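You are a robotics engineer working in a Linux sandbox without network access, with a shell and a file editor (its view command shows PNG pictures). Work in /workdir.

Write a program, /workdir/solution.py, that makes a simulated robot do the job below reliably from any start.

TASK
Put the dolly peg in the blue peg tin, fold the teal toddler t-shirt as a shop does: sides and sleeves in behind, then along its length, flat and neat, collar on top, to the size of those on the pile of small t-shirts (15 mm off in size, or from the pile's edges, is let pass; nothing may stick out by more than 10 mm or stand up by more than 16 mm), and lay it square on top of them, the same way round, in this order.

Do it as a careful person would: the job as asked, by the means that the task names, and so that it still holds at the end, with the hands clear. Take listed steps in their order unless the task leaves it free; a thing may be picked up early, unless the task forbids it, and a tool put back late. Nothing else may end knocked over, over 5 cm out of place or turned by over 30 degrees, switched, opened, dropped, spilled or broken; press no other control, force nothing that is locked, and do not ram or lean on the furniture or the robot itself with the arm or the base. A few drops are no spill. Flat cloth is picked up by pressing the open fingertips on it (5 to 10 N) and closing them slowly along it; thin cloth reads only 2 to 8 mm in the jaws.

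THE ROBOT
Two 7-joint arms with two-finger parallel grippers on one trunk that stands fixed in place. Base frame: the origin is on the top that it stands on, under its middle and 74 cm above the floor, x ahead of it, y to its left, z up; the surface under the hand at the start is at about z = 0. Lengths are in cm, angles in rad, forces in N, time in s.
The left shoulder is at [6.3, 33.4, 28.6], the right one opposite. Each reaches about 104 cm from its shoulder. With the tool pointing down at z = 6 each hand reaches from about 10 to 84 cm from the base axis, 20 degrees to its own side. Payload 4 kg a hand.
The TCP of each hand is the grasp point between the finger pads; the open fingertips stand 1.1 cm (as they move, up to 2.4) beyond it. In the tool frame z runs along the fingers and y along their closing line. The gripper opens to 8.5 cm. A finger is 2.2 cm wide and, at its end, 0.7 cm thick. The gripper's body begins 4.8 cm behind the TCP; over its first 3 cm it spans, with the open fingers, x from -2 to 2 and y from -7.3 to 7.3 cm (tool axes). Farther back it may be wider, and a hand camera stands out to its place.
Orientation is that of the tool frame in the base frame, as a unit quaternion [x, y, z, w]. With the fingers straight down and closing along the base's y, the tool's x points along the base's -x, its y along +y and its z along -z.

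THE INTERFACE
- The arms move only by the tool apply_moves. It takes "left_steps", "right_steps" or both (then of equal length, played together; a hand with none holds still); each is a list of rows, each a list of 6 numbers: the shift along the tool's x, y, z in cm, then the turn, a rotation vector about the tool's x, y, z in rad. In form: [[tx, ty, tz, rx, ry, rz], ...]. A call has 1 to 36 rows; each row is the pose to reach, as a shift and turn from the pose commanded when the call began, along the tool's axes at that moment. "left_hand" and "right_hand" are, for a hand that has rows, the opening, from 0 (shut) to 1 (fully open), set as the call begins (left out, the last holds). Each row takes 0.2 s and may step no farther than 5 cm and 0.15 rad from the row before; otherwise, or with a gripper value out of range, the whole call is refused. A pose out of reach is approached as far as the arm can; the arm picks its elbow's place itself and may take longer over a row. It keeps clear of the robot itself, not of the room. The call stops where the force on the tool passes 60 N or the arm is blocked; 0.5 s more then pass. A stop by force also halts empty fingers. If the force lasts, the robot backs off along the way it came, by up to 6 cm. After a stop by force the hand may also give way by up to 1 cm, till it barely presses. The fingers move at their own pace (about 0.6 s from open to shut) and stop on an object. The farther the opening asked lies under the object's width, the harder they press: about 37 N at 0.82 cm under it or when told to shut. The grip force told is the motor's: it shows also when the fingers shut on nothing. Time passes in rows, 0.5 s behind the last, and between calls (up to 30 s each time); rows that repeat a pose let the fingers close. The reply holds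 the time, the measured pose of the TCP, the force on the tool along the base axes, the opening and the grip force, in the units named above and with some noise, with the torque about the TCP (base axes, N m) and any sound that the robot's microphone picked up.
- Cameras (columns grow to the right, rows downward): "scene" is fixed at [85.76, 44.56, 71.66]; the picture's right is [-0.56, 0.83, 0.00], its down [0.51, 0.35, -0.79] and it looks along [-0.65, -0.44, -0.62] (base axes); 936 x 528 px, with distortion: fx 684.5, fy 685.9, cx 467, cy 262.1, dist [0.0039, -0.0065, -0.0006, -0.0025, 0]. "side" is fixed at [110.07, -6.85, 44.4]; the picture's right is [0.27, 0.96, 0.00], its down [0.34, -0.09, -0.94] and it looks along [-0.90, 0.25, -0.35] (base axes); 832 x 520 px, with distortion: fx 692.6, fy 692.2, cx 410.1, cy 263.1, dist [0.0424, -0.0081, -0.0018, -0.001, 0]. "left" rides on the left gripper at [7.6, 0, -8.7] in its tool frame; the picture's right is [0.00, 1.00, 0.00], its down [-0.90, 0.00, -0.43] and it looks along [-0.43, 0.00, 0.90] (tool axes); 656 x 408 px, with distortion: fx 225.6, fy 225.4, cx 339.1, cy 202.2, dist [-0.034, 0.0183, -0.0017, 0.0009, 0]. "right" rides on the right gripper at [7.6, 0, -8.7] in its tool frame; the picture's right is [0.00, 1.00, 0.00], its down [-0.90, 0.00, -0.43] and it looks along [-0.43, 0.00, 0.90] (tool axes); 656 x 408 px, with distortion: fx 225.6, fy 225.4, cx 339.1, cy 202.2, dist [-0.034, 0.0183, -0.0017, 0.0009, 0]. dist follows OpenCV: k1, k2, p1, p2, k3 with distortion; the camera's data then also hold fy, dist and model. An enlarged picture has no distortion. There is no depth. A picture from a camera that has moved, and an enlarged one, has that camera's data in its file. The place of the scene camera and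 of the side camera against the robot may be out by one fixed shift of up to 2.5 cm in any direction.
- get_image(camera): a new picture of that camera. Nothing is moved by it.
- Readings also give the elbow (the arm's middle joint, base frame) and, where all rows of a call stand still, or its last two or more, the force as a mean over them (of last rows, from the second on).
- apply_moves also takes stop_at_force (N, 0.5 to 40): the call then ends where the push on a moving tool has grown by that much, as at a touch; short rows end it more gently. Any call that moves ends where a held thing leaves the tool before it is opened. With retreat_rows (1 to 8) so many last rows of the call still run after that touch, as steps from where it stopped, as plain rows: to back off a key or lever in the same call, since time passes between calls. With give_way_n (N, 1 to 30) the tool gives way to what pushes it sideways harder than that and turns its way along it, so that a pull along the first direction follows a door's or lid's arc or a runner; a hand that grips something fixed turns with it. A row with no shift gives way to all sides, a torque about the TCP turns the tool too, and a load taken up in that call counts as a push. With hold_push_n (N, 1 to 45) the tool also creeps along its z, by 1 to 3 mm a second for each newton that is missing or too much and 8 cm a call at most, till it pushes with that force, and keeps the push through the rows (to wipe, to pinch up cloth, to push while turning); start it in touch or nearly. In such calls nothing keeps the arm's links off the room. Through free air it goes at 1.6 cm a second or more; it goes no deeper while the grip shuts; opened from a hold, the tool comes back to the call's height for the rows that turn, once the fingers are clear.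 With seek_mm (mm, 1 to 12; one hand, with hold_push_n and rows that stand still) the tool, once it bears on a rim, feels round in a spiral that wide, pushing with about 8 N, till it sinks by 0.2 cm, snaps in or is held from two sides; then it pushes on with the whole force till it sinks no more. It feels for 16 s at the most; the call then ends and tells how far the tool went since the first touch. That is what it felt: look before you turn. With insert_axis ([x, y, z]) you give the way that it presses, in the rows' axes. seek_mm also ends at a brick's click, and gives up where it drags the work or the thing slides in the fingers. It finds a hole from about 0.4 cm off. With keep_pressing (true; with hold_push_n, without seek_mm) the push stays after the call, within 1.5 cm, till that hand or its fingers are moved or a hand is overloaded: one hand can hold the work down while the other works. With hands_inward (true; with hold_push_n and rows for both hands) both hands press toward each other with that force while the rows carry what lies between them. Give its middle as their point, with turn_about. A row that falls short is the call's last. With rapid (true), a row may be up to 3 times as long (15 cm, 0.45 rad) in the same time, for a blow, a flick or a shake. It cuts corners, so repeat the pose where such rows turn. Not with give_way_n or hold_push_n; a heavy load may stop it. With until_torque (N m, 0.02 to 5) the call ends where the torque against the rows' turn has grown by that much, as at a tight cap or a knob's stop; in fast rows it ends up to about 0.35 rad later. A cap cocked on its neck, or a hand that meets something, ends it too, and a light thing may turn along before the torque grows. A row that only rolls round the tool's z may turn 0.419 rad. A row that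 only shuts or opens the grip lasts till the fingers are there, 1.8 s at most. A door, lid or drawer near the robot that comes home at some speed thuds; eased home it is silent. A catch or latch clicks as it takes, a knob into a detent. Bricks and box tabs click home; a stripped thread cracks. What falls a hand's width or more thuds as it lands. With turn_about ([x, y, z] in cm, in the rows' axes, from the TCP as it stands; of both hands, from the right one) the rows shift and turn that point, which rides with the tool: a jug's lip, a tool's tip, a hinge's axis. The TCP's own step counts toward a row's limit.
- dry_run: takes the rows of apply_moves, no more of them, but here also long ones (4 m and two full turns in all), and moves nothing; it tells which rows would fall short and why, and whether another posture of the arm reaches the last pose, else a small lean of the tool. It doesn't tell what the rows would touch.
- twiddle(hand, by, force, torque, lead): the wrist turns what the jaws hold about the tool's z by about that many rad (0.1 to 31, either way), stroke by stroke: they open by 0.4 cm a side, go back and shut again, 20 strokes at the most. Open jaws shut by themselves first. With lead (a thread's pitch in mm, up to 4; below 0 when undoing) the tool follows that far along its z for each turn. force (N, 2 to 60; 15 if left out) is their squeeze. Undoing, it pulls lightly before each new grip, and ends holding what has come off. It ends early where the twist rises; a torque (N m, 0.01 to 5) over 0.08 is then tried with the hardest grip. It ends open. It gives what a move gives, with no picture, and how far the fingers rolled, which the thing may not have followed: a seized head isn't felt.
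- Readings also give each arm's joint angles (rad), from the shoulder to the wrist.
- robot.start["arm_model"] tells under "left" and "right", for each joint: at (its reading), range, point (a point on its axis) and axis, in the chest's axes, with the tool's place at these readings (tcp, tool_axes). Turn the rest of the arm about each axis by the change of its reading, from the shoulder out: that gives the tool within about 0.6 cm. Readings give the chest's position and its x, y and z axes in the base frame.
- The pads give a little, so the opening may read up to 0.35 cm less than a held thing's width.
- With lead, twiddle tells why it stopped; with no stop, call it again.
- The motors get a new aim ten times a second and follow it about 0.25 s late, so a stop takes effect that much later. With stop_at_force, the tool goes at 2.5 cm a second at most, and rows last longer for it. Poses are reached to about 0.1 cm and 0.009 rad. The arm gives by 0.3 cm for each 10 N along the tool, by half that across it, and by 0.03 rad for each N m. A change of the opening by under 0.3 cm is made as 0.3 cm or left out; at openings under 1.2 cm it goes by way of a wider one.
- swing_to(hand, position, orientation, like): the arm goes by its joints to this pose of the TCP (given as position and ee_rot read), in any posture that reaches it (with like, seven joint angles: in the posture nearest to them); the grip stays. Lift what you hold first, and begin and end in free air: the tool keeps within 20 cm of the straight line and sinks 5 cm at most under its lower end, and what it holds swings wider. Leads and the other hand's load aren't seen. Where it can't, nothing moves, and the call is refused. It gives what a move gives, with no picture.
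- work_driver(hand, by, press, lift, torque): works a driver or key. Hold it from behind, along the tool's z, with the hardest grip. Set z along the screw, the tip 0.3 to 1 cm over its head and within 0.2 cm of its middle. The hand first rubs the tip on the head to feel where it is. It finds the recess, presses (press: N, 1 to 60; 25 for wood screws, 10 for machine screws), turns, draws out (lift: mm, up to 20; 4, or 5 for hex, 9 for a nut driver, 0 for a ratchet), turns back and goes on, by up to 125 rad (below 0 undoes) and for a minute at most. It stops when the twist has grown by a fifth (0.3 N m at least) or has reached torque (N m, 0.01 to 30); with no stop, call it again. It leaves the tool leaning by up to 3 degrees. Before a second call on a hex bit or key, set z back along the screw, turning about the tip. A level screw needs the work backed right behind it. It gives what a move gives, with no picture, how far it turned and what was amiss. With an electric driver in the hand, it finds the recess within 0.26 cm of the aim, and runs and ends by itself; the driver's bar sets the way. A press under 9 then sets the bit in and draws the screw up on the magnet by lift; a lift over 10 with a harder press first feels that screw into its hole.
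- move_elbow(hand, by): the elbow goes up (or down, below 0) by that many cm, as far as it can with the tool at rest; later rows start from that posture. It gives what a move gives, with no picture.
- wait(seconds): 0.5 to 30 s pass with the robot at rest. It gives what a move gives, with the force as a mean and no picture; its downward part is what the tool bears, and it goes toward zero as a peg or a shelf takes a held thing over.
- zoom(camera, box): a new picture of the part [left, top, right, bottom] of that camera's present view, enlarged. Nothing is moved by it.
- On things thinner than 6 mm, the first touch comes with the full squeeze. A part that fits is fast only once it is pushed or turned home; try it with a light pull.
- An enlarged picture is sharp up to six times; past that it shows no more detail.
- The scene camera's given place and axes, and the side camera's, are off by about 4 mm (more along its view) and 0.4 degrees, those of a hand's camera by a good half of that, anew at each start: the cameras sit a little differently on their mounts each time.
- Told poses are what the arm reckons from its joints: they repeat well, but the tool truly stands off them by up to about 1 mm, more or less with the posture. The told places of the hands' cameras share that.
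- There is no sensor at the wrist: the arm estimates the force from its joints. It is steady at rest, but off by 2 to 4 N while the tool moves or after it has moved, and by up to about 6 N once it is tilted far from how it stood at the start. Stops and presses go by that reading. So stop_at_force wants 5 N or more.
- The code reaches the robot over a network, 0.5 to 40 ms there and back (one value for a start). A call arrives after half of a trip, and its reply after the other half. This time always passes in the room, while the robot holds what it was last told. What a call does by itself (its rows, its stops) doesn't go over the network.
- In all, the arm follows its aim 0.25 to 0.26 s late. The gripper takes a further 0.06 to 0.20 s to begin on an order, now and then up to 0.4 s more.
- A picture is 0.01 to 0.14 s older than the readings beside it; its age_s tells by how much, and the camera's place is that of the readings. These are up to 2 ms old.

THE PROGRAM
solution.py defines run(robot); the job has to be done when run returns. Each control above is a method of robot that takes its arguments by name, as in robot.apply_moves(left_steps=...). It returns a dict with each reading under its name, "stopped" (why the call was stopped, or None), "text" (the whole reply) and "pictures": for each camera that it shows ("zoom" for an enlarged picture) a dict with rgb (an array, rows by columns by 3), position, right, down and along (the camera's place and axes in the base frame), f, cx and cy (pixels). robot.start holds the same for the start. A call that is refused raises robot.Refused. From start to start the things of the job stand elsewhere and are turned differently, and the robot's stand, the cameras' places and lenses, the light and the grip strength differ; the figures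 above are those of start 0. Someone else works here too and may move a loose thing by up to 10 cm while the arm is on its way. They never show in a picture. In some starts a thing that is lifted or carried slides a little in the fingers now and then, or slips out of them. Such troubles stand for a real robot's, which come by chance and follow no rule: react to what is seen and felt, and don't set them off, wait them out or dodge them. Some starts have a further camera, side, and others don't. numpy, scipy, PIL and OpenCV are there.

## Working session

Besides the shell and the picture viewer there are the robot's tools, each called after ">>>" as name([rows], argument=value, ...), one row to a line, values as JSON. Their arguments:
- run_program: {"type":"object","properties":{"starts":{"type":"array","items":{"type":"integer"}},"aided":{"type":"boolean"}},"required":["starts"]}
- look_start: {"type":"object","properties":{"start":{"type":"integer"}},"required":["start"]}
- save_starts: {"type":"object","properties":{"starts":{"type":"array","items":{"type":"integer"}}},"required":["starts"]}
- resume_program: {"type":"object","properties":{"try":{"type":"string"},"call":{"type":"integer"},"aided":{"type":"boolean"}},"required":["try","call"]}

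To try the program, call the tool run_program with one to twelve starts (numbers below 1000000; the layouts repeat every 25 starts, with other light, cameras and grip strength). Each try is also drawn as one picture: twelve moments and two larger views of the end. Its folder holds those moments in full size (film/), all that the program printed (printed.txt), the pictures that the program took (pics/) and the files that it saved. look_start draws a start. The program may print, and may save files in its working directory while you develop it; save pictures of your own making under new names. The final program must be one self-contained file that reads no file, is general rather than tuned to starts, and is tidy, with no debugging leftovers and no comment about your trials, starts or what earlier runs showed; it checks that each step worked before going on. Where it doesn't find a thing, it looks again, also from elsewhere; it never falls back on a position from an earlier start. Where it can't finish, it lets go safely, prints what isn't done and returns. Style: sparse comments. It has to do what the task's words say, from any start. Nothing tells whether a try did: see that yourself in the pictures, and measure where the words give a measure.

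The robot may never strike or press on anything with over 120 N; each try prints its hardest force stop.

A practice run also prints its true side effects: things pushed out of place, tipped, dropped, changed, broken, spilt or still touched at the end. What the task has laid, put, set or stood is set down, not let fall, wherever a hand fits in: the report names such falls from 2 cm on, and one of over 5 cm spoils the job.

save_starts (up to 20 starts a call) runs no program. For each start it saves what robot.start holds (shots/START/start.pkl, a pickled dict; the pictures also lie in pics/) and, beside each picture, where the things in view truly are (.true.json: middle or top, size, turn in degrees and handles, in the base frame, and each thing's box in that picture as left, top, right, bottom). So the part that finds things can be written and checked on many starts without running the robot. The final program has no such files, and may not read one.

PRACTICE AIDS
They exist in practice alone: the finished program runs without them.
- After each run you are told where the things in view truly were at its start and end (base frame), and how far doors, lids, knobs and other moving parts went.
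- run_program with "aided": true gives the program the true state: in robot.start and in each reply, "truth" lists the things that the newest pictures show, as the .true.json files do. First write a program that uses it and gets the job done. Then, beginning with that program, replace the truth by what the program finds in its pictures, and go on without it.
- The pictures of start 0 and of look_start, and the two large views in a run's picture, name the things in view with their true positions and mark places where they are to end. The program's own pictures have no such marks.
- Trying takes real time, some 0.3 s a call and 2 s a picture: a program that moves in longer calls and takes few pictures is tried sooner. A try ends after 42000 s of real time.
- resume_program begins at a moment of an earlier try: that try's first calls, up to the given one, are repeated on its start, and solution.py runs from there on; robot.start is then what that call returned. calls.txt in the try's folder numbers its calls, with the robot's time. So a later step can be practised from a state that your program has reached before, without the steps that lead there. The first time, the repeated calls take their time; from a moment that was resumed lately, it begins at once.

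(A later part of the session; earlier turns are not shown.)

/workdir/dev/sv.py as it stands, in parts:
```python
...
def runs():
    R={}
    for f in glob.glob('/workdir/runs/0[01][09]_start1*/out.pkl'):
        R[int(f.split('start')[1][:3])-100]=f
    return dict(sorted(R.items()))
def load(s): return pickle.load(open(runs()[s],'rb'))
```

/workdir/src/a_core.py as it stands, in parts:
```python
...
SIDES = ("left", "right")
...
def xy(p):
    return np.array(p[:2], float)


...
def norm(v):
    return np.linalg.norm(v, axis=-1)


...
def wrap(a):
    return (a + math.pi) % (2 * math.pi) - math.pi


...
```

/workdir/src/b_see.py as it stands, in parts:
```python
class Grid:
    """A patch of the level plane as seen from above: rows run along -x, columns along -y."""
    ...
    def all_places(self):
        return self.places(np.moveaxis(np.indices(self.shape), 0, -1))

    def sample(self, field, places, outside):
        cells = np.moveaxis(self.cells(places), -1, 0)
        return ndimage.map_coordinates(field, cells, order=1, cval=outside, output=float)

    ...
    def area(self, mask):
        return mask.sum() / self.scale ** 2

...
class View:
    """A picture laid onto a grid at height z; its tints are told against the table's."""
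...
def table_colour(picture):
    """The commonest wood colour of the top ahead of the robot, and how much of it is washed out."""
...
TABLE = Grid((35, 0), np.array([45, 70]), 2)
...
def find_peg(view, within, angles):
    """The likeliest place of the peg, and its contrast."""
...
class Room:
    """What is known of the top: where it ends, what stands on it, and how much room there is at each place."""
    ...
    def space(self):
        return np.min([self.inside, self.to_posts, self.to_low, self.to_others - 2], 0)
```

```bash
cd /workdir; ls old/src_011; cat old/src_011/e7.py; cat old/src_011/e6.py; cat dev/mock.py; cat dev/t1.py; cat dev/sv.py; cat dev/geo.py; cat dev/tops.py
```

```text
a_core.py
b_see.py
c_tmp.py
e6.py
e7.py
mk.sh
z_dbg.py
STARTS=[2+25*i for i in range(12)]
VAR=[dict(cl=c,op=o,pitch=p,ins=0.0) for c in('par','perp') for o in(2.0,3.0) for p in(0,0.6)]+[
     dict(cl='perp',op=3.0,pitch=0,ins=-1.0),dict(cl='perp',op=4.0,pitch=0,ins=-1.3),dict(cl='par',op=3.0,pitch=0.6,ins=-0.6),dict(cl='par',op=3.0,pitch=0.9,ins=0)]
N=[0]
def scan(b,c,tag,half=30,z=0.4):
    s=b.eye; o=OTHER[s]
    park=np.array([42,48 if o=='left' else -48.])
    b.go({h:pose(b.cmd[h],max(b.cmd[h][2],10),b.cmd[h][3],b.cmd[h][4:]) for h in SIDES})
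    travel(b,{s:b.eye_pose(s,xy(c)+unit(xy(c)-b.arm[s].base)*2,56,0.25),o:pose(park,28,b.inward(o,park))},grip={s:8.5})
    show(b,'look '+tag)
    pic=b.picture(s); col=table_colour(pic)[0]
    zp=zoom_on(b,s,pic,c,half-3)
    cl=Cloth(View(zp,Grid(c,half,8),z,col))
    N[0]+=1; keep(f'v{N[0]}_{tag}',dict(pic=pic,zoom=zp,col=col,c=c,tee=tee(b)))
    g=Grid(c,27,14); im=View(zp,g,z,col).rgb[:,:,::-1].astype(np.uint8).copy()
    for x in range(-50,100,5):
        for y in range(-50,100,5):
            r,q=g.cells([x,y]).astype(int); cv2.circle(im,(q,r),1,(255,255,255),-1)
            cv2.putText(im,str(y),(q-6,40),0,.45,(0,0,0),1); cv2.putText(im,str(x),(4,r+4),0,.45,(0,0,0),1)
    cv2.imwrite(f'top{N[0]}_{tag}.jpg',im)
    log('area',round(cl.area),'print',round(cl.print_area),tee(b) and tee(b)['corners'])
    return cl
def pinch(b,grips,opening,z=2.45):
    """grips: side -> pose at z=0"""
    up=lambda q,h: np.r_[q[:2],h,q[3:]]
    travel(b,{s:up(q,12) for s,q in grips.items()},{s:up(q,z+1.5) for s,q in grips.items()},grip={s:opening for s in grips})
    dz={s:-0.9*norm(q[4:])**2*0 for s,q in grips.items()}
    b.go({s:reachable(b,s,up(q,z+dz[s])) for s,q in grips.items()},step=0.8); show(b,'press')
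    b.grip({s:0 for s in grips}); show(b,'shut')
def release(b,sides,opening=2.5):
    b.grip({s:opening for s in sides}); show(b,'open')
def assign(b,p,q):
    left=np.dot(p-q,[0,1])>0
    return ('left','right') if left else ('right','left')
def yaws(b,s,p0,closing,turn,ends):
    """camera heading for closing direction, such that after the turn it's still mid-range"""
    opts=[b.easy(s,p0,heading(closing)+k*math.pi/2,2*math.pi) for k in (1,-1)]
    return min(opts,key=lambda y:max([abs(y-b.inward(s,p0))]+[abs(y+turn-b.inward(s,p)) for p in ends]))
def carry(b,pts,closings,ends,way,depth,opening,tag,pitch=0.0,inside=None,stretch=None):
    """pts/ends: side->xy; lay moving along way"""
    sides=list(pts)
    turn=wrap(heading(ends['left']-ends['right'])-math.pi/2)-wrap(heading(pts['left']-pts['right'])-math.pi/2) if len(sides)==2 else 0
    starts={s:ends[s]-way*(depth+2) for s in sides}
    y={s:yaws(b,s,pts[s],closings[s],turn,[ends[s],starts[s]]) for s in sides}
    pinch(b,{s:pose(pts[s],0,y[s]) for s in sides},opening)
    snap(b,*sides)
    top=depth+4
    ways=[]
    if len(sides)==2:
        m0,m1=sum(pts.values())/2,sum(starts.values())/2
        d0,d1=pts['left']-pts['right'],ends['left']-ends['right']
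        for t,h in ((0,0.3),(0.33,0.7),(0.66,1),(1,1)):
            d=along(heading(d0)+turn*t)*(norm(d0)+(norm(d1)-norm(d0))*h)/2
            m=m0+(m1-m0)*t
            ways.append({s:pose(m+d*(1 if s=='left' else -1),top*h,y[s]+turn*t) for s in sides})
    else:
        s=sides[0]
        ways=[{s:pose(pts[s],top*.7,y[s])},{s:pose(starts[s],top,y[s])}]
    travel(b,*ways,rest=2); show(b,'hang')
    snap(b,'scene','side',*sides)
    Y={s:y[s]+turn for s in sides}
    travel(b,{s:pose(ends[s]-way*4,5.5,Y[s],-way*pitch) for s in sides},{s:pose(ends[s],2.8,Y[s],-way*pitch) for s in sides}); show(b,'laid')
    release(b,sides)
def corner_pinch(V,corner,t,n):
    if V['cl']=='par': return corner+t*(V['op']/2+0.7)+n*(0.7+V['ins']),t
    return corner+t*1.2+n*(V['op']/2+0.4+V['ins']),n
def side_points(cl,V,c,a,k):
    e=along(a); w=left_of(e)*k
    H=cl.extreme(unit(w-e),placed([14.5*k,-18.5],c,a),6)
    S=cl.extreme(unit(w+0.5*e),placed([21.5*k,10],c,a),7)
    t=unit(-e-0.45*w); n=unit(-w+0.45*e)
    return corner_pinch(V,H,e,-w),corner_pinch(V,S,t,n),H,S
def fold(b,pts,closings,ends,opening,pitch,z0=2.45,z1=3.0,arc=0.55):
    sides=list(pts)
    y={s:yaws(b,s,pts[s],closings[s],0,[ends[s]]) for s in sides}
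    way={s:unit(ends[s]-pts[s]) for s in sides}
    pinch(b,{s:pose(pts[s],0,y[s]) for s in sides},opening,z0)
    snap(b,*sides)
    ways=[]
    for th in np.linspace(0,math.pi,10)[1:]:
        f=(1-math.cos(th))/2
        ways.append({s:pose(pts[s]+(ends[s]-pts[s])*f,2.7+(z1-2.7)*f+math.sin(th)*(0.8+arc*norm(ends[s]-pts[s])/2),y[s],-way[s]*pitch*th/math.pi) for s in sides})
    travel(b,*ways,step=3); show(b,'folded')
    snap(b,*sides)
    release(b,sides,opening)
def run(robot):
    b=Bot(robot); V=VAR[STARTS.index(startno())]; log(V)
    T=dict(tru(b)); t=tee(b)
    for s,k in (('left',1),('right',-1)): b.swing(s,b.eye_pose(s,(38,26*k),58,0.3))
    b.eye=min(SIDES[::-1],key=lambda s:round(table_colour(b.picture(s))[1],1))
    T.update(tru(b)); t=tee(b) or t
    C=np.array([43,10.]); E=math.radians(225)
    cl=scan(b,xy(t['centre']),'start',20,1.0); t=tee(b)
    c=xy(t['centre']); n=unit(xy(t['neck'])-c); m=left_of(n)
    carry(b,{'right':c-8.3*n+5.5*m},{'right':along(heading(n)+math.radians(60))},{'right':np.array([42,-10.])},np.array([0,-1.]),42,3,'kite')
    cl=scan(b,C,'kite')
    A,B=cl.extreme(np.array([0,-1.])),cl.extreme(np.array([0,1.])); u=unit(B-A); L=norm(B-A)-3
    carry(b,{'right':A+1.5*u,'left':B-1.5*u},{s:left_of(u) for s in SIDES},{'right':np.array([33,10-L/2]),'left':np.array([33,10+L/2])},np.array([-1.,0]),28,3,'diag')
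    cl=scan(b,C,'diag')
    S=cl.extreme(np.array([1.,0])); ends=[cl.extreme(unit([-0.5,k])) for k in(1,-1)]; H=min(ends,key=lambda p:norm(p-S))
    log('S',S,'H',H,norm(S-H))
    ps,ph=S+1.4*unit(cl.middle-S),H+1.4*unit(cl.middle-H); sep=max(norm(ps-ph),26)
    hs,hh=assign(b,ps,ph)
    def ends_for(k,sep,hs,hh,ph=(13.5,-17),ps=(20,9)):
        eh,es=placed([ph[0]*k,ph[1]],C,E),placed([ps[0]*k,ps[1]],C,E)
        es=eh+unit(es-eh)*sep
        if hs=='left': eh,es=2*C-eh,2*C-es
        return {hh:eh,hs:es},left_of(along(E))*k*(-1 if hs=='left' else 1)
    chir=lambda h,s,mid: np.sign(np.dot(left_of(s-h),h-mid))
    k=chir(ph,ps,cl.middle)
    if VAR.index(V)%4 in(1,2): k=-k
    ends,way=ends_for(k,sep,hs,hh)
    carry(b,{hs:ps,hh:ph},{hs:left_of(unit(cl.middle-S)),hh:left_of(unit(cl.middle-H))},ends,way,41,3,'side1')
    lead=way
    for i in range(3):
        cl=scan(b,C,f'side{i+1}')
        c,a,cost=cl.fit(SHIRT); log('fit',c.round(1),round(math.degrees(a)),round(cost,2))
        front=cl.print_area>8
        if i>=1 and not front and (cost<0.8 or i==2): break
        if i==2: return
        k=-np.sign(np.dot(lead,left_of(along(a))))
        (ph,ch),(ps,cs),H,S=side_points(cl,V,c,a,k); log('H',H.round(1),'S',S.round(1),round(norm(H-S),1))
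        hs,hh=assign(b,ps,ph)
        ends,lead=ends_for(-k if front else k,max(norm(ps-ph),24)+0.3,hs,hh)
        carry(b,{hs:ps,hh:ph},{hs:cs,hh:ch},ends,lead,41,V['op'],'side',pitch=V['pitch'] if front else 0)
    k=np.sign(np.dot(lead,left_of(along(a))))
    for k in (k,-k):
        e=along(a); w=left_of(e)*k
        (ph,ch),(ps,cs),H,S=side_points(cl,V,c,a,k); log('H',H.round(1),'S',S.round(1),'c',c.round(2),'a',a,'k',k)
        hs,hh=assign(b,ps,ph)
        mirror=lambda p,f:p-2*(np.dot(p-c,w)-f)*w
        fold(b,{hs:ps,hh:ph},{hs:cs,hh:ch},{hs:mirror(ps,9),hh:mirror(ph,8.8)},V['op'],V['pitch'])
        cl=scan(b,C,'fold')
        for bb in (-16,-8,0,8,13):
            sel=cl.edge[np.abs((cl.edge-c)@e-bb)<.3]; log('  at',bb,np.round([((sel-c)@w).min(),((sel-c)@w).max()],1) if len(sel) else None)
    e=along(a); w=left_of(e); top=cl.extreme(e)@e; hem=np.median([cl.extreme(-e,placed([x,-18.5],c,a),2.5)@e for x in(-6,0,6)]); log('length',top-hem)
    pts={};cls={};ends={}
    P=[cl.extreme(unit(w*k-e)) for k in(1,-1)]; hands=assign(b,*P)
    for s,p,k in zip(hands,P,(1,-1)):
        pts[s],cls[s]=corner_pinch(dict(V,op=3.0),p,-w*k,e)
        ends[s]=pts[s]+2*(top-19.3-pts[s]@e)*e
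    fold(b,pts,cls,ends,3.0,V['pitch'],2.55,3.6,0.5)
    cl=scan(b,cl.middle+8*e,'packet',20,1.0)
    top=cl.extreme(e)@e; bot_=cl.extreme(-e)@e; mid=(cl.extreme(w)@w+cl.extreme(-w)@w)/2; log('packet',top-bot_,cl.extreme(w)@w-cl.extreme(-w)@w)
    pile=T['folded red t-shirt']; d=along(math.radians(pile['yaw']+90)); R=xy(pile['centre'])
    R=np.array([48,12.]); d=np.array([1.,0])
    P=[(top-4.2)*e+(mid+7.3*k)*w for k in(1,-1)]; hands=assign(b,*P)
    pts=dict(zip(hands,P)); ends={s:R+d*6+left_of(d)*7.5*(1 if s=='left' else -1) for s in SIDES}
    carry(b,pts,{s:e if V['cl']=='perp' else w for s in SIDES},ends,d,16,V['op']+1,'pile',pitch=V['pitch'])
    cl=scan(b,R,'end',20,1.0); snap(b)
def run(robot):
    b=Bot(robot); T=dict(tru(b)); out={}
    log({s:(b.cmd[s].round(2),b.last[s+'_joint angles']) for s in SIDES})
    for s,k in (('left',1),('right',-1)):
        b.swing(s,b.eye_pose(s,(38,26*k),58,0.3)); show(b,'swing'); log(b.cmd[s].round(2),b.last[s+'_joint angles'])
    for s in SIDES:
        out['a_'+s]=b.picture(s); T.update(tru(b))
    b.go({'left':b.eye_pose('left',(52,42),56,0.3),'right':b.eye_pose('right',(42,0),58,0.3)}); show(b,'b')
    for s in SIDES:
        out['b_'+s]=b.picture(s); T.update(tru(b))
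    out['truth']=dict(T)
    peg,tin,pile=T['dolly peg'],T['blue peg tin'],T['folded red t-shirt']
    P,N,R=xy(peg['centre']),xy(tin['centre']),xy(pile['centre'])
    park=lambda s: pose((40,50 if s=='left' else -50),32,b.inward(s,(40,50 if s=='left' else -50)))
    s='left' if R[1]>5 else 'right'
    for i,e in enumerate((R+unit(R-b.arm[s].base)*6,R+unit(R-b.arm[s].base)*20)):
        b.go({s:b.eye_pose(s,e,42,0.15-0.3*i),OTHER[s]:park(OTHER[s])}); show(b,'pile')
        pic=b.picture(s); out[f'pile{i}']=zoom_on(b,s,pic,R,17,3)
    s='left' if (P[1]+N[1])>0 else 'right'
    b.go({s:b.eye_pose(s,(P+N)/2+unit(P-b.arm[s].base)*3,42,0.15),OTHER[s]:park(OTHER[s])}); show(b,'both')
    pic=b.picture(s); T.update(tru(b)); out['both']=pic; out['truth2']=dict(T)
    peg,tin=T['dolly peg'],T['blue peg tin']; P,N=xy(peg['centre']),xy(tin['centre'])
    out['peg0']=zoom_on(b,s,pic,P,12); out['tin0']=zoom_on(b,s,pic,N,14)
    y=b.easy(s,P,math.radians(peg['yaw']))
    b.go({s:pose(P,14,y)},grip={s:4}); show(b,'hover'); log(b.cmd[s].round(2),b.measured(s).round(2),b.last[s+'_joint angles'])
    out['peg1']=b.picture(s); T.update(tru(b)); out['truth3']=dict(T)
    P=xy(T['dolly peg']['centre']); y=b.easy(s,P,math.radians(T['dolly peg']['yaw']))
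    b.go({s:pose(P,8,y)},{s:pose(P,2.7,y)},step=3); show(b,'down')
    b.grip({s:0.9}); show(b,'shut')
    y=b.easy(s,N,math.radians(tin['yaw']))
    b.go({s:pose(P,12,b.cmd[s][3])},{s:pose(N,16,y)}); show(b,'over tin')
    out['tin1']=b.picture(s); T.update(tru(b)); out['truth4']=dict(T)
    N=xy(T['blue peg tin']['centre'])
    b.go({s:pose(N,8,y)},{s:pose(N,4.5,y)},step=3); b.go({s:pose(N,2.5,y)},step=.5,stop_at_force=6); show(b,'in')
    b.grip({s:2.6}); b.go({s:pose(N,18,y)}); show(b,'up')
    out['tin2']=b.picture(s); T.update(tru(b)); out['truth5']=dict(T)
    keep('out',out)
import sys,os,pickle,copy; sys.path.insert(0,'/workdir'); sys.path.insert(0,'/workdir/dev')
import numpy as np,cv2,math
from scipy.spatial.transform import Rotation as Rot
import solution as S
from geo import truth
class Mock:
    class Refused(Exception): pass
    def __init__(s,n,polys):
        s.start=pickle.load(open(f'/workdir/shots/{n%25}/start.pkl','rb')); s.start['truth']=list(truth(n%25).values())
        s.st=dict(s.start); s.polys=polys; s.st['text']=''; s.st['stopped']=None
        s.base={h:np.array(s.start['arm_model'][h]['point'][0][:2]) for h in S.SIDES}; s.ncall=0; s.trace=[]
    def rep(s,**k): s.ncall+=1; return dict(s.st,**k)
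    def setp(s,h,p,r):
        s.st[h+'_position']=[float(v) for v in p]; s.st[h+'_ee_rot']=list(r.as_quat())
        inw=S.heading(np.array(p[:2])-s.base[h])+math.pi
        prev=s.st[h+'_joint angles'][6]
        q=S.pose_of(p,r,inw-prev); q7=inw-q[3]
        s.st[h+'_joint angles']=[0]*6+[q7]
        sp=S.limbs(s.base[h],q[:3],q[4:])[3]
        if abs(q7)>3.0 or sp<-3: print('  LIMIT',s.ncall,h,q.round(2),round(q7,2),sp.round(1))
    def swing_to(s,hand,position,orientation,like):
        s.st[hand+'_joint angles']=list(like); s.setp(hand,position,Rot.from_quat(orientation)); s.st['time']+=7; return s.rep()
    def apply_moves(s,**k):
        n=0
        for h in S.SIDES:
            if h+'_steps' in k:
                rows=np.array(k[h+'_steps']); assert 1<=len(rows)<=36 and (n==0 or n==len(rows)); n=len(rows)
                p0,r0=np.array(s.st[h+'_position']),Rot.from_quat(s.st[h+'_ee_rot']); prev=np.zeros(6)
                for r in rows:
                    a=(Rot.from_rotvec(prev[3:]).inv()*Rot.from_rotvec(r[3:])).magnitude()
                    assert np.linalg.norm(r[:3]-prev[:3])<=5 and a<=.15,(prev,r,a); prev=r
                    s.setp(h,p0+r0.apply(r[:3]),r0*Rot.from_rotvec(r[3:]))
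                if h+'_hand' in k: s.st[h+'_width']=max(.3,k[h+'_hand']*8.5); s.st[h+'_gripper_force']=30 if k[h+'_hand']<.05 else 0
            else: assert h+'_hand' not in k
        s.st['time']=round(s.st['time']+.2*n+.5,2); return s.rep()
    def dry_run(s,**k): return s.rep(text='all rows are reached')
    def cam(s,c):
        h=c if c in S.SIDES else 'left'
        p,r=np.array(s.st[h+'_position']),Rot.from_quat(s.st[h+'_ee_rot'])
        return dict(position=p+r.apply(S.CAMERA_AT),right=r.apply([0,1,0]),down=r.apply(S.unit([-.9,0,-.43])),along=r.apply(S.unit([-.43,0,.9])),f=225.6,cx=339.1,cy=202.2)
    def draw(s,pic):
        im=np.zeros((408,656,3),np.uint8); im[:]=(200,158,104)
        for poly,z,col in s.polys(s):
            uv=S.project(pic,np.c_[poly,np.full(len(poly),z)])
            if np.isfinite(uv).all(): cv2.fillPoly(im,[np.clip(uv*8,-1e6,1e6).astype(np.int32)],col,cv2.LINE_AA,3)
        pic['rgb']=im; return pic
    def get_image(s,camera): return s.rep(pictures={camera:s.draw(s.cam(camera))})
    def zoom(s,camera,box):
        p=s.cam(camera); k=min(656/(box[2]-box[0]),408/(box[3]-box[1]))
        p.update(f=p['f']*k,cx=328+(p['cx']-(box[0]+box[2])/2)*k,cy=204+(p['cy']-(box[1]+box[3])/2)*k)
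        return s.rep(pictures={'zoom':s.draw(p)})
TEAL=(115,170,175)
import sys,time; sys.path.insert(0,'/workdir/dev')
import sv
exec(open('/workdir/src/a_core.py').read()+open('/workdir/src/b_see.py').read())
ims=[]
for l in sv.runs():
    o=sv.load(l); T=o['truth']; cams=[s for s in SIDES if table_colour(o['a_'+s])[1]<0.3]
    pics=[o[k+'_'+s] for k in 'ab' for s in cams]
    V=[View(p,TABLE,0,table_colour(p)[0]) for p in pics]; R=Room(V)
    im=np.zeros(TABLE.shape+(3,),np.uint8); im[R.top]=(90,90,160); im[R.bare]=(255,255,255); cv2.putText(im,str(l),(4,20),0,.7,(0,255,255),2); ims.append(im)
    p=T['folded red t-shirt']; col=table_colour(o['a_right' if p['centre'][1]<5 else 'a_left'])[0]; msg=f'{l:2d}'
    for k in ('pile0','pile1'):
        P=find_pile(View(o[k],Grid(p['centre'],17,8),3.2,col),R.on_top)
        if P: F=Frame(xy(p['centre']),math.radians(p['yaw']+90)); msg+=f" {math.degrees(wrap(P.frame.angle-F.angle)):4.1f}"
    col=table_colour(o['both'])[0]; t=o['truth2']['blue peg tin']; N=find_tin(View(o['tin0'],Grid(t['centre'],14,8),3.3,col),R.on_top)
    if N: msg+=f" tin {norm(N.frame.centre-xy(t['centre'])):.1f}"
    g=o['truth2']['dolly peg']; G=Grid(g['centre'],11,10); v=View(o['peg0'],G,1.0,col); f,sc=find_peg(v,norm(G.all_places()-xy(g['centre']))<7,np.radians(np.arange(0,360,6)))
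    msg+=f" peg {norm(f.centre-xy(g['centre'])):.1f} {math.degrees(wrap(2*(f.angle-math.radians(g['yaw'])))/2):.0f} {sc:.2f} wide"
    G=Grid((40,0),np.array([35,55]),4); inside=TABLE.sample(TABLE.depth(R.bare),G.all_places())>0.5
    for p in pics:
        v=View(p,G,1.0,table_colour(p)[0]); f,sc=find_peg(v,inside,np.radians(np.arange(0,360,12))); msg+=f" {'+' if norm(f.centre-xy(T['dolly peg']['centre']))<2 else '-'}{sc:.2f}"
    msg+=' '+''.join('-T'[find_tin(View(p,TABLE,2.5,table_colour(p)[0]),R.on_top) is not None]+'-P'[find_pile(View(p,TABLE,3.2,table_colour(p)[0]),R.on_top) is not None] for p in pics)
    print(msg)
while len(ims)%7: ims.append(ims[0]*0)
cv2.imwrite('/workdir/v/s.jpg',np.vstack([np.hstack(ims[i:i+7]) for i in range(0,len(ims),7)]),[1,88])
import sys,glob,pickle; sys.path.insert(0,'/workdir/dev')
from geo import *
def runs():
    R={}
    for f in glob.glob('/workdir/runs/0[01][09]_start1*/out.pkl'):
        R[int(f.split('start')[1][:3])-100]=f
    return dict(sorted(R.items()))
def load(s): return pickle.load(open(runs()[s],'rb'))
import numpy as np,cv2,pickle,json
def project(pic,P):
    P=np.asarray(P,float); d=P-np.asarray(pic['position'])
    z=d@np.asarray(pic['along']); z=np.where(z<1e-3,np.nan,z)
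    x=d@np.asarray(pic['right'])/z; y=d@np.asarray(pic['down'])/z
    k=pic.get('dist')
    if k is not None:
        r2=x*x+y*y; g=1+k[0]*r2+k[1]*r2*r2+k[4]*r2**3
        x,y=x*g+2*k[2]*x*y+k[3]*(r2+2*x*x), y*g+k[2]*(r2+2*y*y)+2*k[3]*x*y
    return np.stack([pic['cx']+pic['f']*x,pic['cy']+pic.get('fy',pic['f'])*y],-1)
def top(pic,box=(-30,90,-70,70),s=4,z=0):
    xs=np.arange(box[1],box[0],-1/s); ys=np.arange(box[3],box[2],-1/s)
    X,Y=np.meshgrid(xs,ys,indexing='ij')
    uv=np.nan_to_num(project(pic,np.stack([X,Y,X*0+z],-1)),nan=-9).astype(np.float32)
    return cv2.remap(pic['rgb'],uv[...,0],uv[...,1],cv2.INTER_LINEAR)
def truth(s):
    T={}
    for c in ('scene','side','left','right'):
        try:
            for t in json.load(open(f'/workdir/shots/{s}/pics/000_{c}.true.json'))['things']: T[t['name']]=t
        except Exception as e: pass
    return T
def loadpic(f):
    f=f[:-4] if f.endswith('.png') else f
    p=json.load(open(f+'.json'))
    for k in ('position','right','down','along','dist'):
        if k in p: p[k]=np.array(p[k])
    p['rgb']=cv2.imread(f+'.png')[:,:,::-1].copy()
    return p
def topgrid(pic,c,half=26,s=16,z=0.3):
    box=(c[0]-half,c[0]+half,c[1]-half,c[1]+half)
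    im=top(pic,box,s,z)[:,:,::-1].copy()
    for x in range(int(np.ceil(box[0]/5))*5,int(box[1])+1,5):
        r=int((box[1]-x)*s); cv2.line(im,(0,r),(8,r),(0,0,0),1); cv2.putText(im,str(x),(9,r+4),0,.4,(0,0,0),1)
        for y in range(int(np.ceil(box[2]/5))*5,int(box[3])+1,5):
            q=int((box[3]-y)*s); cv2.circle(im,(q,r),1,(255,255,255),-1); cv2.putText(im,str(y),(q-6,12),0,.4,(0,0,0),1)
    return im
import sys,glob,cv2,numpy as np,re
run=sys.argv[1]; lo,hi=int(sys.argv[2]),int(sys.argv[3]); w=int(sys.argv[4]) if len(sys.argv)>4 else 260
dirs=sorted(glob.glob(f'/workdir/runs/{run}_start*'),key=lambda d:int(d.split('start')[1]))
if len(sys.argv)>5: dirs=[d for d in dirs if d.split('start')[1] in sys.argv[5].split(',')]
rows=[]
for d in dirs:
    fs={int(re.search(r'top(\d+)',f).group(1)):f for f in glob.glob(d+'/top*.jpg')}; r=[]
    for i in range(lo,hi+1):
        j=i if i>0 else max(fs,default=0)+i
        im=cv2.resize(cv2.imread(fs[j]),(w,w),interpolation=cv2.INTER_AREA) if j in fs else np.zeros((w,w,3),np.uint8)
        if j in fs:
            t=d.split('start')[1]+' '+fs[j].split('/top')[1][:-4]
            cv2.putText(im,t,(3,w-6),0,.45,(0,0,0),3); cv2.putText(im,t,(3,w-6),0,.45,(0,255,255),1)
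        r.append(im)
    rows.append(np.hstack(r))
k=max(1,2000//rows[0].shape[1])
while len(rows)%k: rows.append(rows[0]*0)
cv2.imwrite('/workdir/v/s.jpg',np.vstack([np.hstack(rows[i:i+k]) for i in range(0,len(rows),k)]),[1,88])
```

View /workdir/start0/pics/000_scene.png

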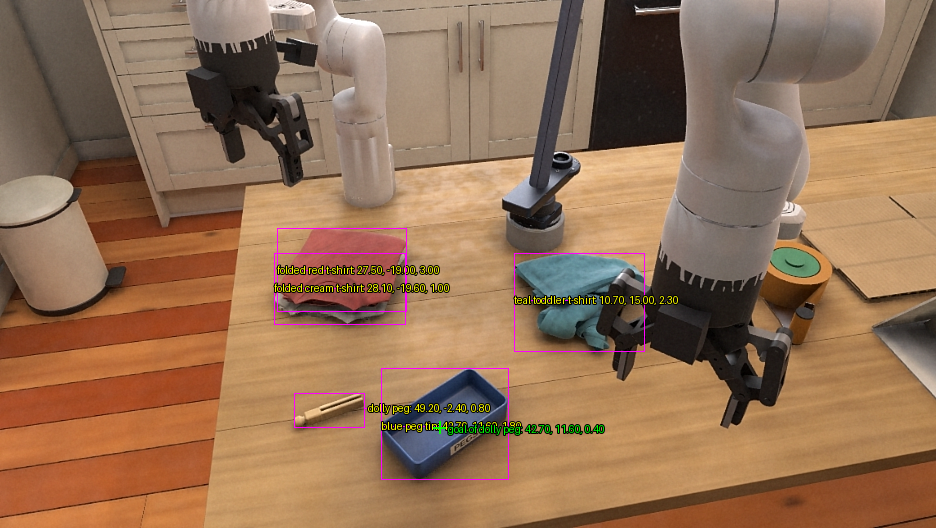

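```bash
cd /workdir; cat > dev/t1.py <<'EOF'
import sys,time; sys.path.insert(0,'/workdir/dev')
import sv
exec(open('/workdir/src/a_core.py').read()+open('/workdir/src/b_see.py').read())
ims=[]
for l in sv.runs():
    o=sv.load(l); T=o['truth']; cams=[s for s in SIDES if table_colour(o['a_'+s])[1]<0.3]
    pics=[o[k+'_'+s] for k in 'ab' for s in cams]
    V=[View(p,TABLE,1.0,table_colour(p)[0]) for p in pics]; R=Room(V,[(0,0),(6,33),(6,-33)])
    im=np.zeros(TABLE.shape+(3,),np.uint8)
    for v in V[::-1]: im[v.seen]=v.rgb[v.seen][:,::-1]
    sp=R.space(); im[np.abs(sp)<0.3]=(0,255,0); im[np.abs(R.to_others)<0.6]=(255,0,255)
    cv2.putText(im,str(l),(4,20),0,.7,(0,255,255),2); ims.append(im)
    p=T['folded red t-shirt']; col=table_colour(o['a_right' if p['centre'][1]<5 else 'a_left'])[0]; msg=f'{l:2d} {len(cams)} free {TABLE.area(sp>0):.0f} {R.tin is not None} {R.pile is not None}'
    col=table_colour(o['both'])[0]
    g=o['truth2']['dolly peg']; G=Grid(g['centre'],11,10); v=View(o['peg0'],G,1.0,col); f,sc=find_peg(v,norm(G.all_places()-xy(g['centre']))<7,np.radians(np.arange(0,360,6)))
    msg+=f" peg {norm(f.centre-xy(g['centre'])):.1f} {math.degrees(wrap(2*(f.angle-math.radians(g['yaw'])))/2):.0f} {sc:.2f} wide"
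    G=Grid((40,0),np.array([35,55]),4); inside=TABLE.sample(np.minimum(np.minimum(R.inside,R.to_low),R.to_others),G.all_places(),-9)>0.5
    for p in pics:
        v=View(p,G,1.0,table_colour(p)[0]); f,sc=find_peg(v,inside,np.radians(np.arange(0,360,12))); msg+=f" {'+' if norm(f.centre-xy(T['dolly peg']['centre']))<2 else '-'}{sc:.2f}"
    print(msg, 'peg',g['centre'][:2],'tin',T['blue peg tin']['centre'][:2],'pile',p['centre'][:2],round(p['yaw']+90))
while len(ims)%6: ims.append(ims[0]*0)
cv2.imwrite('/workdir/v/s.jpg',np.vstack([np.hstack(ims[i:i+6]) for i in range(0,len(ims),6)]),[1,88])
EOF
time python3 dev/t1.py
```

```text
Traceback (most recent call last):
  File "/workdir/dev/t1.py", line 20, in <module>
    print(msg, 'peg',g['centre'][:2],'tin',T['blue peg tin']['centre'][:2],'pile',p['centre'][:2],round(p['yaw']+90))
                                                                                  ~^^^^^^^^^^
KeyError: 'centre'

real	0m5.147s
user	0m4.895s
sys	0m0.370s
```

View /workdir/v/s.jpg

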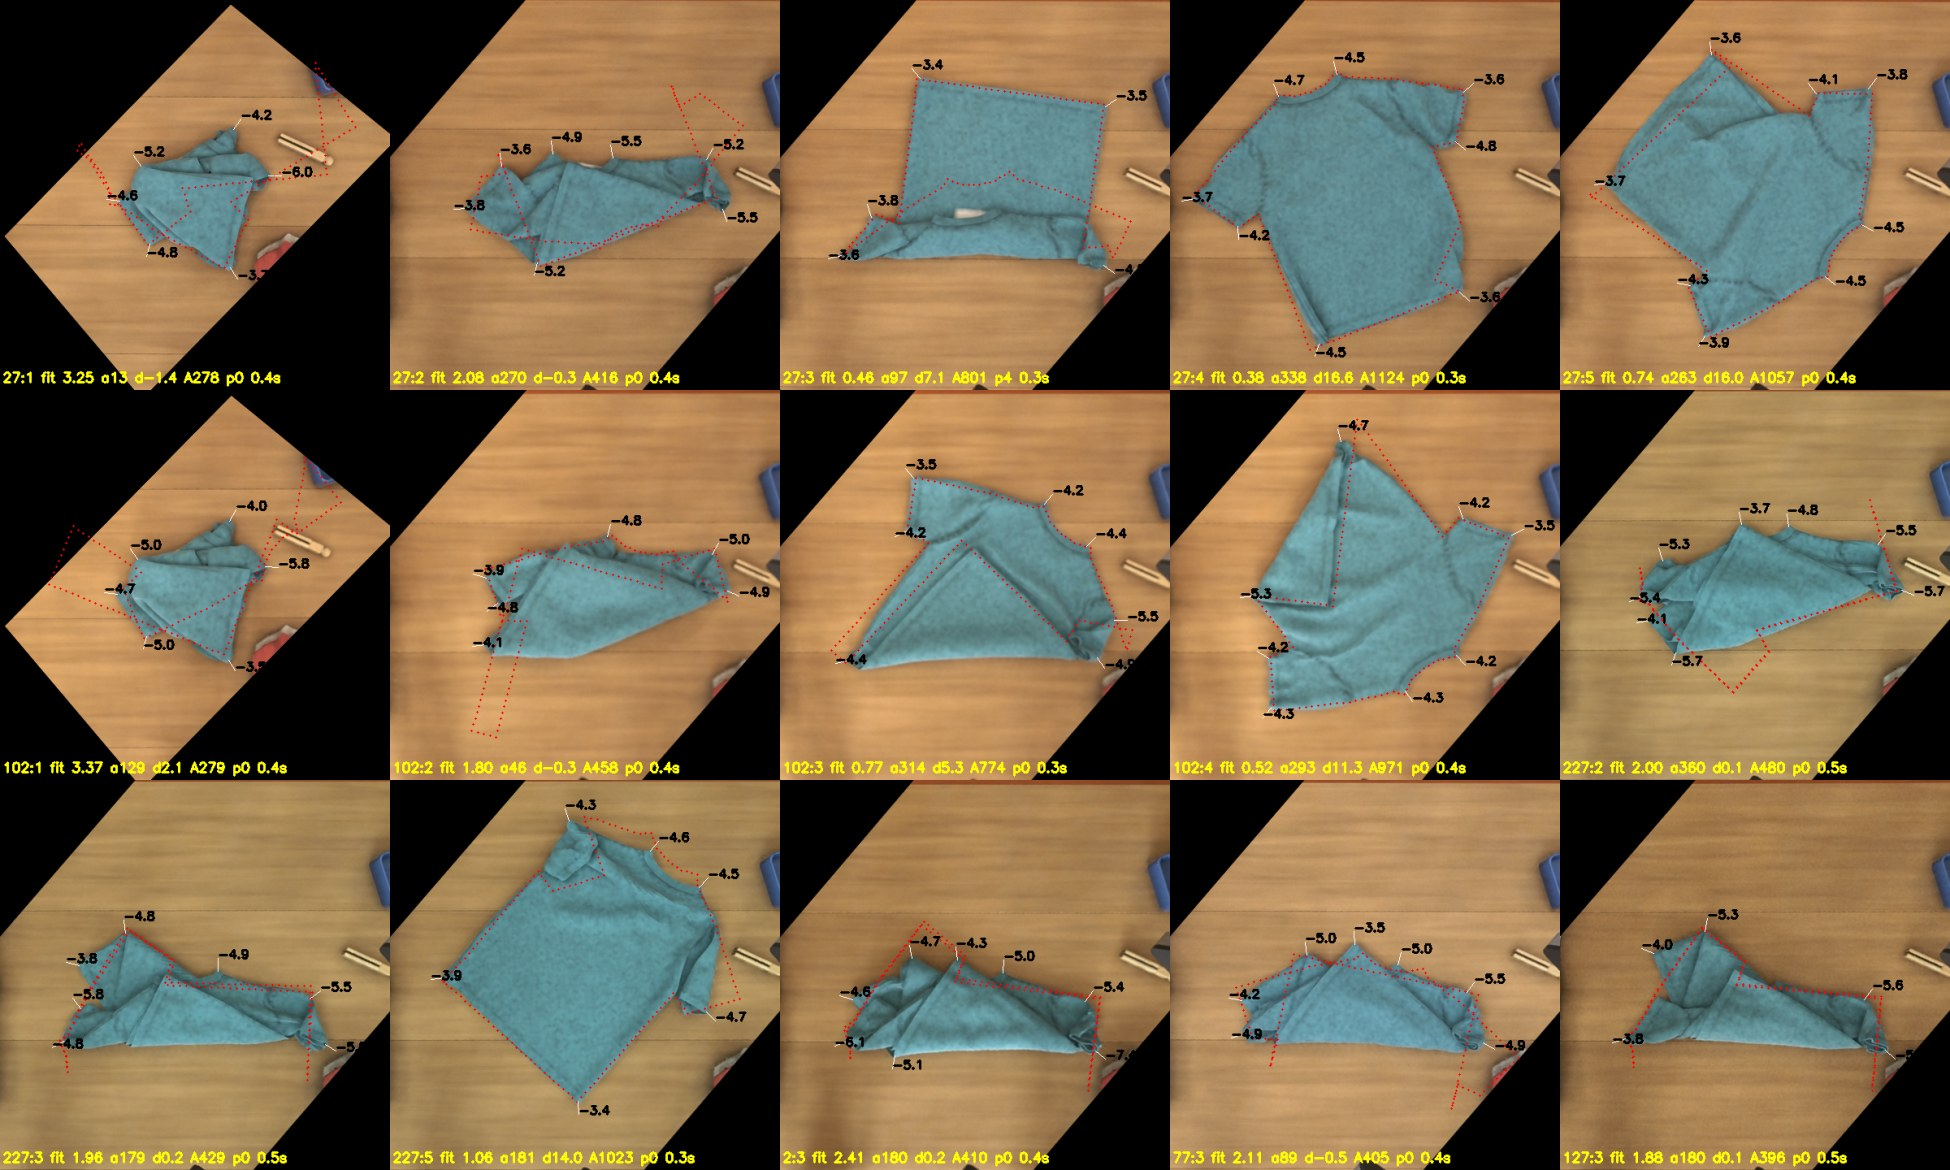

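```bash
cd /workdir; sed -i 's/    for p in pics:/    for q in pics:/; s/v=View(p,G,1.0,table_colour(p)\[0\])/v=View(q,G,1.0,table_colour(q)[0])/' dev/t1.py; time python3 dev/t1.py
```

```text
 0 2 free 4916 True True peg 0.4 0 0.54 wide +0.18 +0.21 -0.37 +0.22 peg [49.2, -2.4] tin [42.7, 11.6] pile [27.5, -19.0] 25
 1 2 free 5161 True True peg 0.7 2 0.44 wide +0.29 +0.22 -0.30 +0.25 peg [50.2, 8.6] tin [46.1, 21.7] pile [48.3, -9.9] 69
 2 2 free 6927 True True peg 0.4 1 0.46 wide +0.19 -0.27 -0.21 -0.20 peg [44.8, -16.9] tin [59.0, -24.9] pile [21.6, -17.6] -1
 3 2 free 4940 True True peg 0.4 -1 0.40 wide +0.17 -0.15 -0.34 +0.19 peg [49.0, -4.2] tin [48.9, 13.3] pile [30.3, -14.7] 22
 4 2 free 5028 True True peg 0.4 1 0.42 wide -0.17 -0.22 +0.22 -0.22 peg [41.3, 8.3] tin [51.6, 25.3] pile [42.5, -12.1] 102
 5 2 free 4374 True True peg 0.4 0 0.43 wide +0.23 +0.16 -0.25 +0.19 peg [35.5, -10.1] tin [45.9, -4.5] pile [16.7, -12.8] 31
 6 2 free 5130 True True peg 0.2 2 0.43 wide +0.27 -0.22 -0.26 +0.24 peg [52.2, 8.7] tin [44.7, 23.6] pile [46.3, -13.5] 75
 7 2 free 4299 True True peg 0.3 -1 0.43 wide +0.29 +0.21 -0.35 +0.24 peg [42.3, -6.6] tin [43.5, 9.6] pile [20.6, -16.9] 36
 8 2 free 5170 True True peg 0.3 2 0.50 wide +0.23 +0.25 -0.20 +0.41 peg [54.8, 14.5] tin [45.0, 27.4] pile [49.2, -8.3] 94
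 9 2 free 6224 True True peg 0.4 -2 0.43 wide +0.24 +0.26 +0.26 -0.29 peg [37.0, -20.4] tin [54.0, -18.1] pile [18.7, -15.8] 11
10 2 free 4334 True True peg 0.5 2 0.41 wide +0.20 +0.28 -0.20 +0.26 peg [37.4, -3.6] tin [49.4, 3.7] pile [21.5, -18.0] 61
11 2 free 4578 True True peg 0.3 0 0.43 wide -0.20 +0.19 -0.25 +0.16 peg [38.3, -21.7] tin [48.2, -18.5] pile [22.6, -43.9] 68
12 2 free 7494 True True peg 0.4 1 0.52 wide -0.29 -0.35 -0.22 -0.29 peg [47.3, -39.7] tin [59.9, -29.5] pile [29.1, -31.1] 31
13 2 free 6282 True True peg 0.3 -1 0.38 wide -0.29 -0.36 +0.25 +0.32 peg [41.9, 39.6] tin [20.1, 53.4] pile [50.1, 20.2] 103
14 2 free 4898 True True peg 0.4 3 0.37 wide +0.23 +0.21 -0.34 +0.24 peg [42.7, -6.4] tin [48.3, 6.8] pile [29.3, -15.7] 40
15 1 free 5006 True True peg 0.2 0 0.49 wide -0.19 -0.24 peg [51.4, 11.8] tin [52.6, 25.9] pile [46.5, -17.4] 89
16 2 free 4927 True True peg 0.4 -3 0.33 wide -0.17 +0.22 -0.37 +0.19 peg [47.5, -3.6] tin [53.0, 8.3] pile [25.8, -12.7] 60
17 2 free 4342 True True peg 0.4 2 0.41 wide +0.18 +0.22 -0.28 +0.23 peg [40.7, -11.6] tin [40.7, 2.8] pile [19.4, -14.5] 31
19 2 free 4884 True True peg 0.3 3 0.42 wide -0.26 +0.16 -0.29 +0.15 peg [37.0, -7.7] tin [58.1, 3.8] pile [22.4, -19.3] 10
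20 2 free 5160 True True peg 0.1 2 0.44 wide -0.17 +0.25 -0.19 +0.24 peg [48.1, 3.8] tin [42.1, 18.6] pile [41.7, -13.4] 92
21 2 free 6988 True True peg 0.4 -2 0.48 wide +0.28 +0.30 +0.29 -0.30 peg [40.4, -29.4] tin [53.4, -24.9] pile [24.7, -25.3] -11
22 2 free 7252 True True peg 0.5 0 0.56 wide -0.28 +0.25 -0.30 -0.24 peg [45.1, -41.7] tin [48.9, -27.7] pile [25.8, -36.1] -4
23 2 free 5096 True True peg 0.3 1 0.38 wide +0.23 +0.25 +0.20 +0.27 peg [54.6, 8.0] tin [53.7, 21.1] pile [49.5, -14.0] 92
24 2 free 7450 True True peg 0.6 3 0.43 wide -0.36 -0.39 -0.34 -0.29 peg [46.0, -41.2] tin [57.6, -29.2] pile [28.3, -29.4] 29
real	1m41.285s
user	1m36.475s
sys	0m4.332s
```

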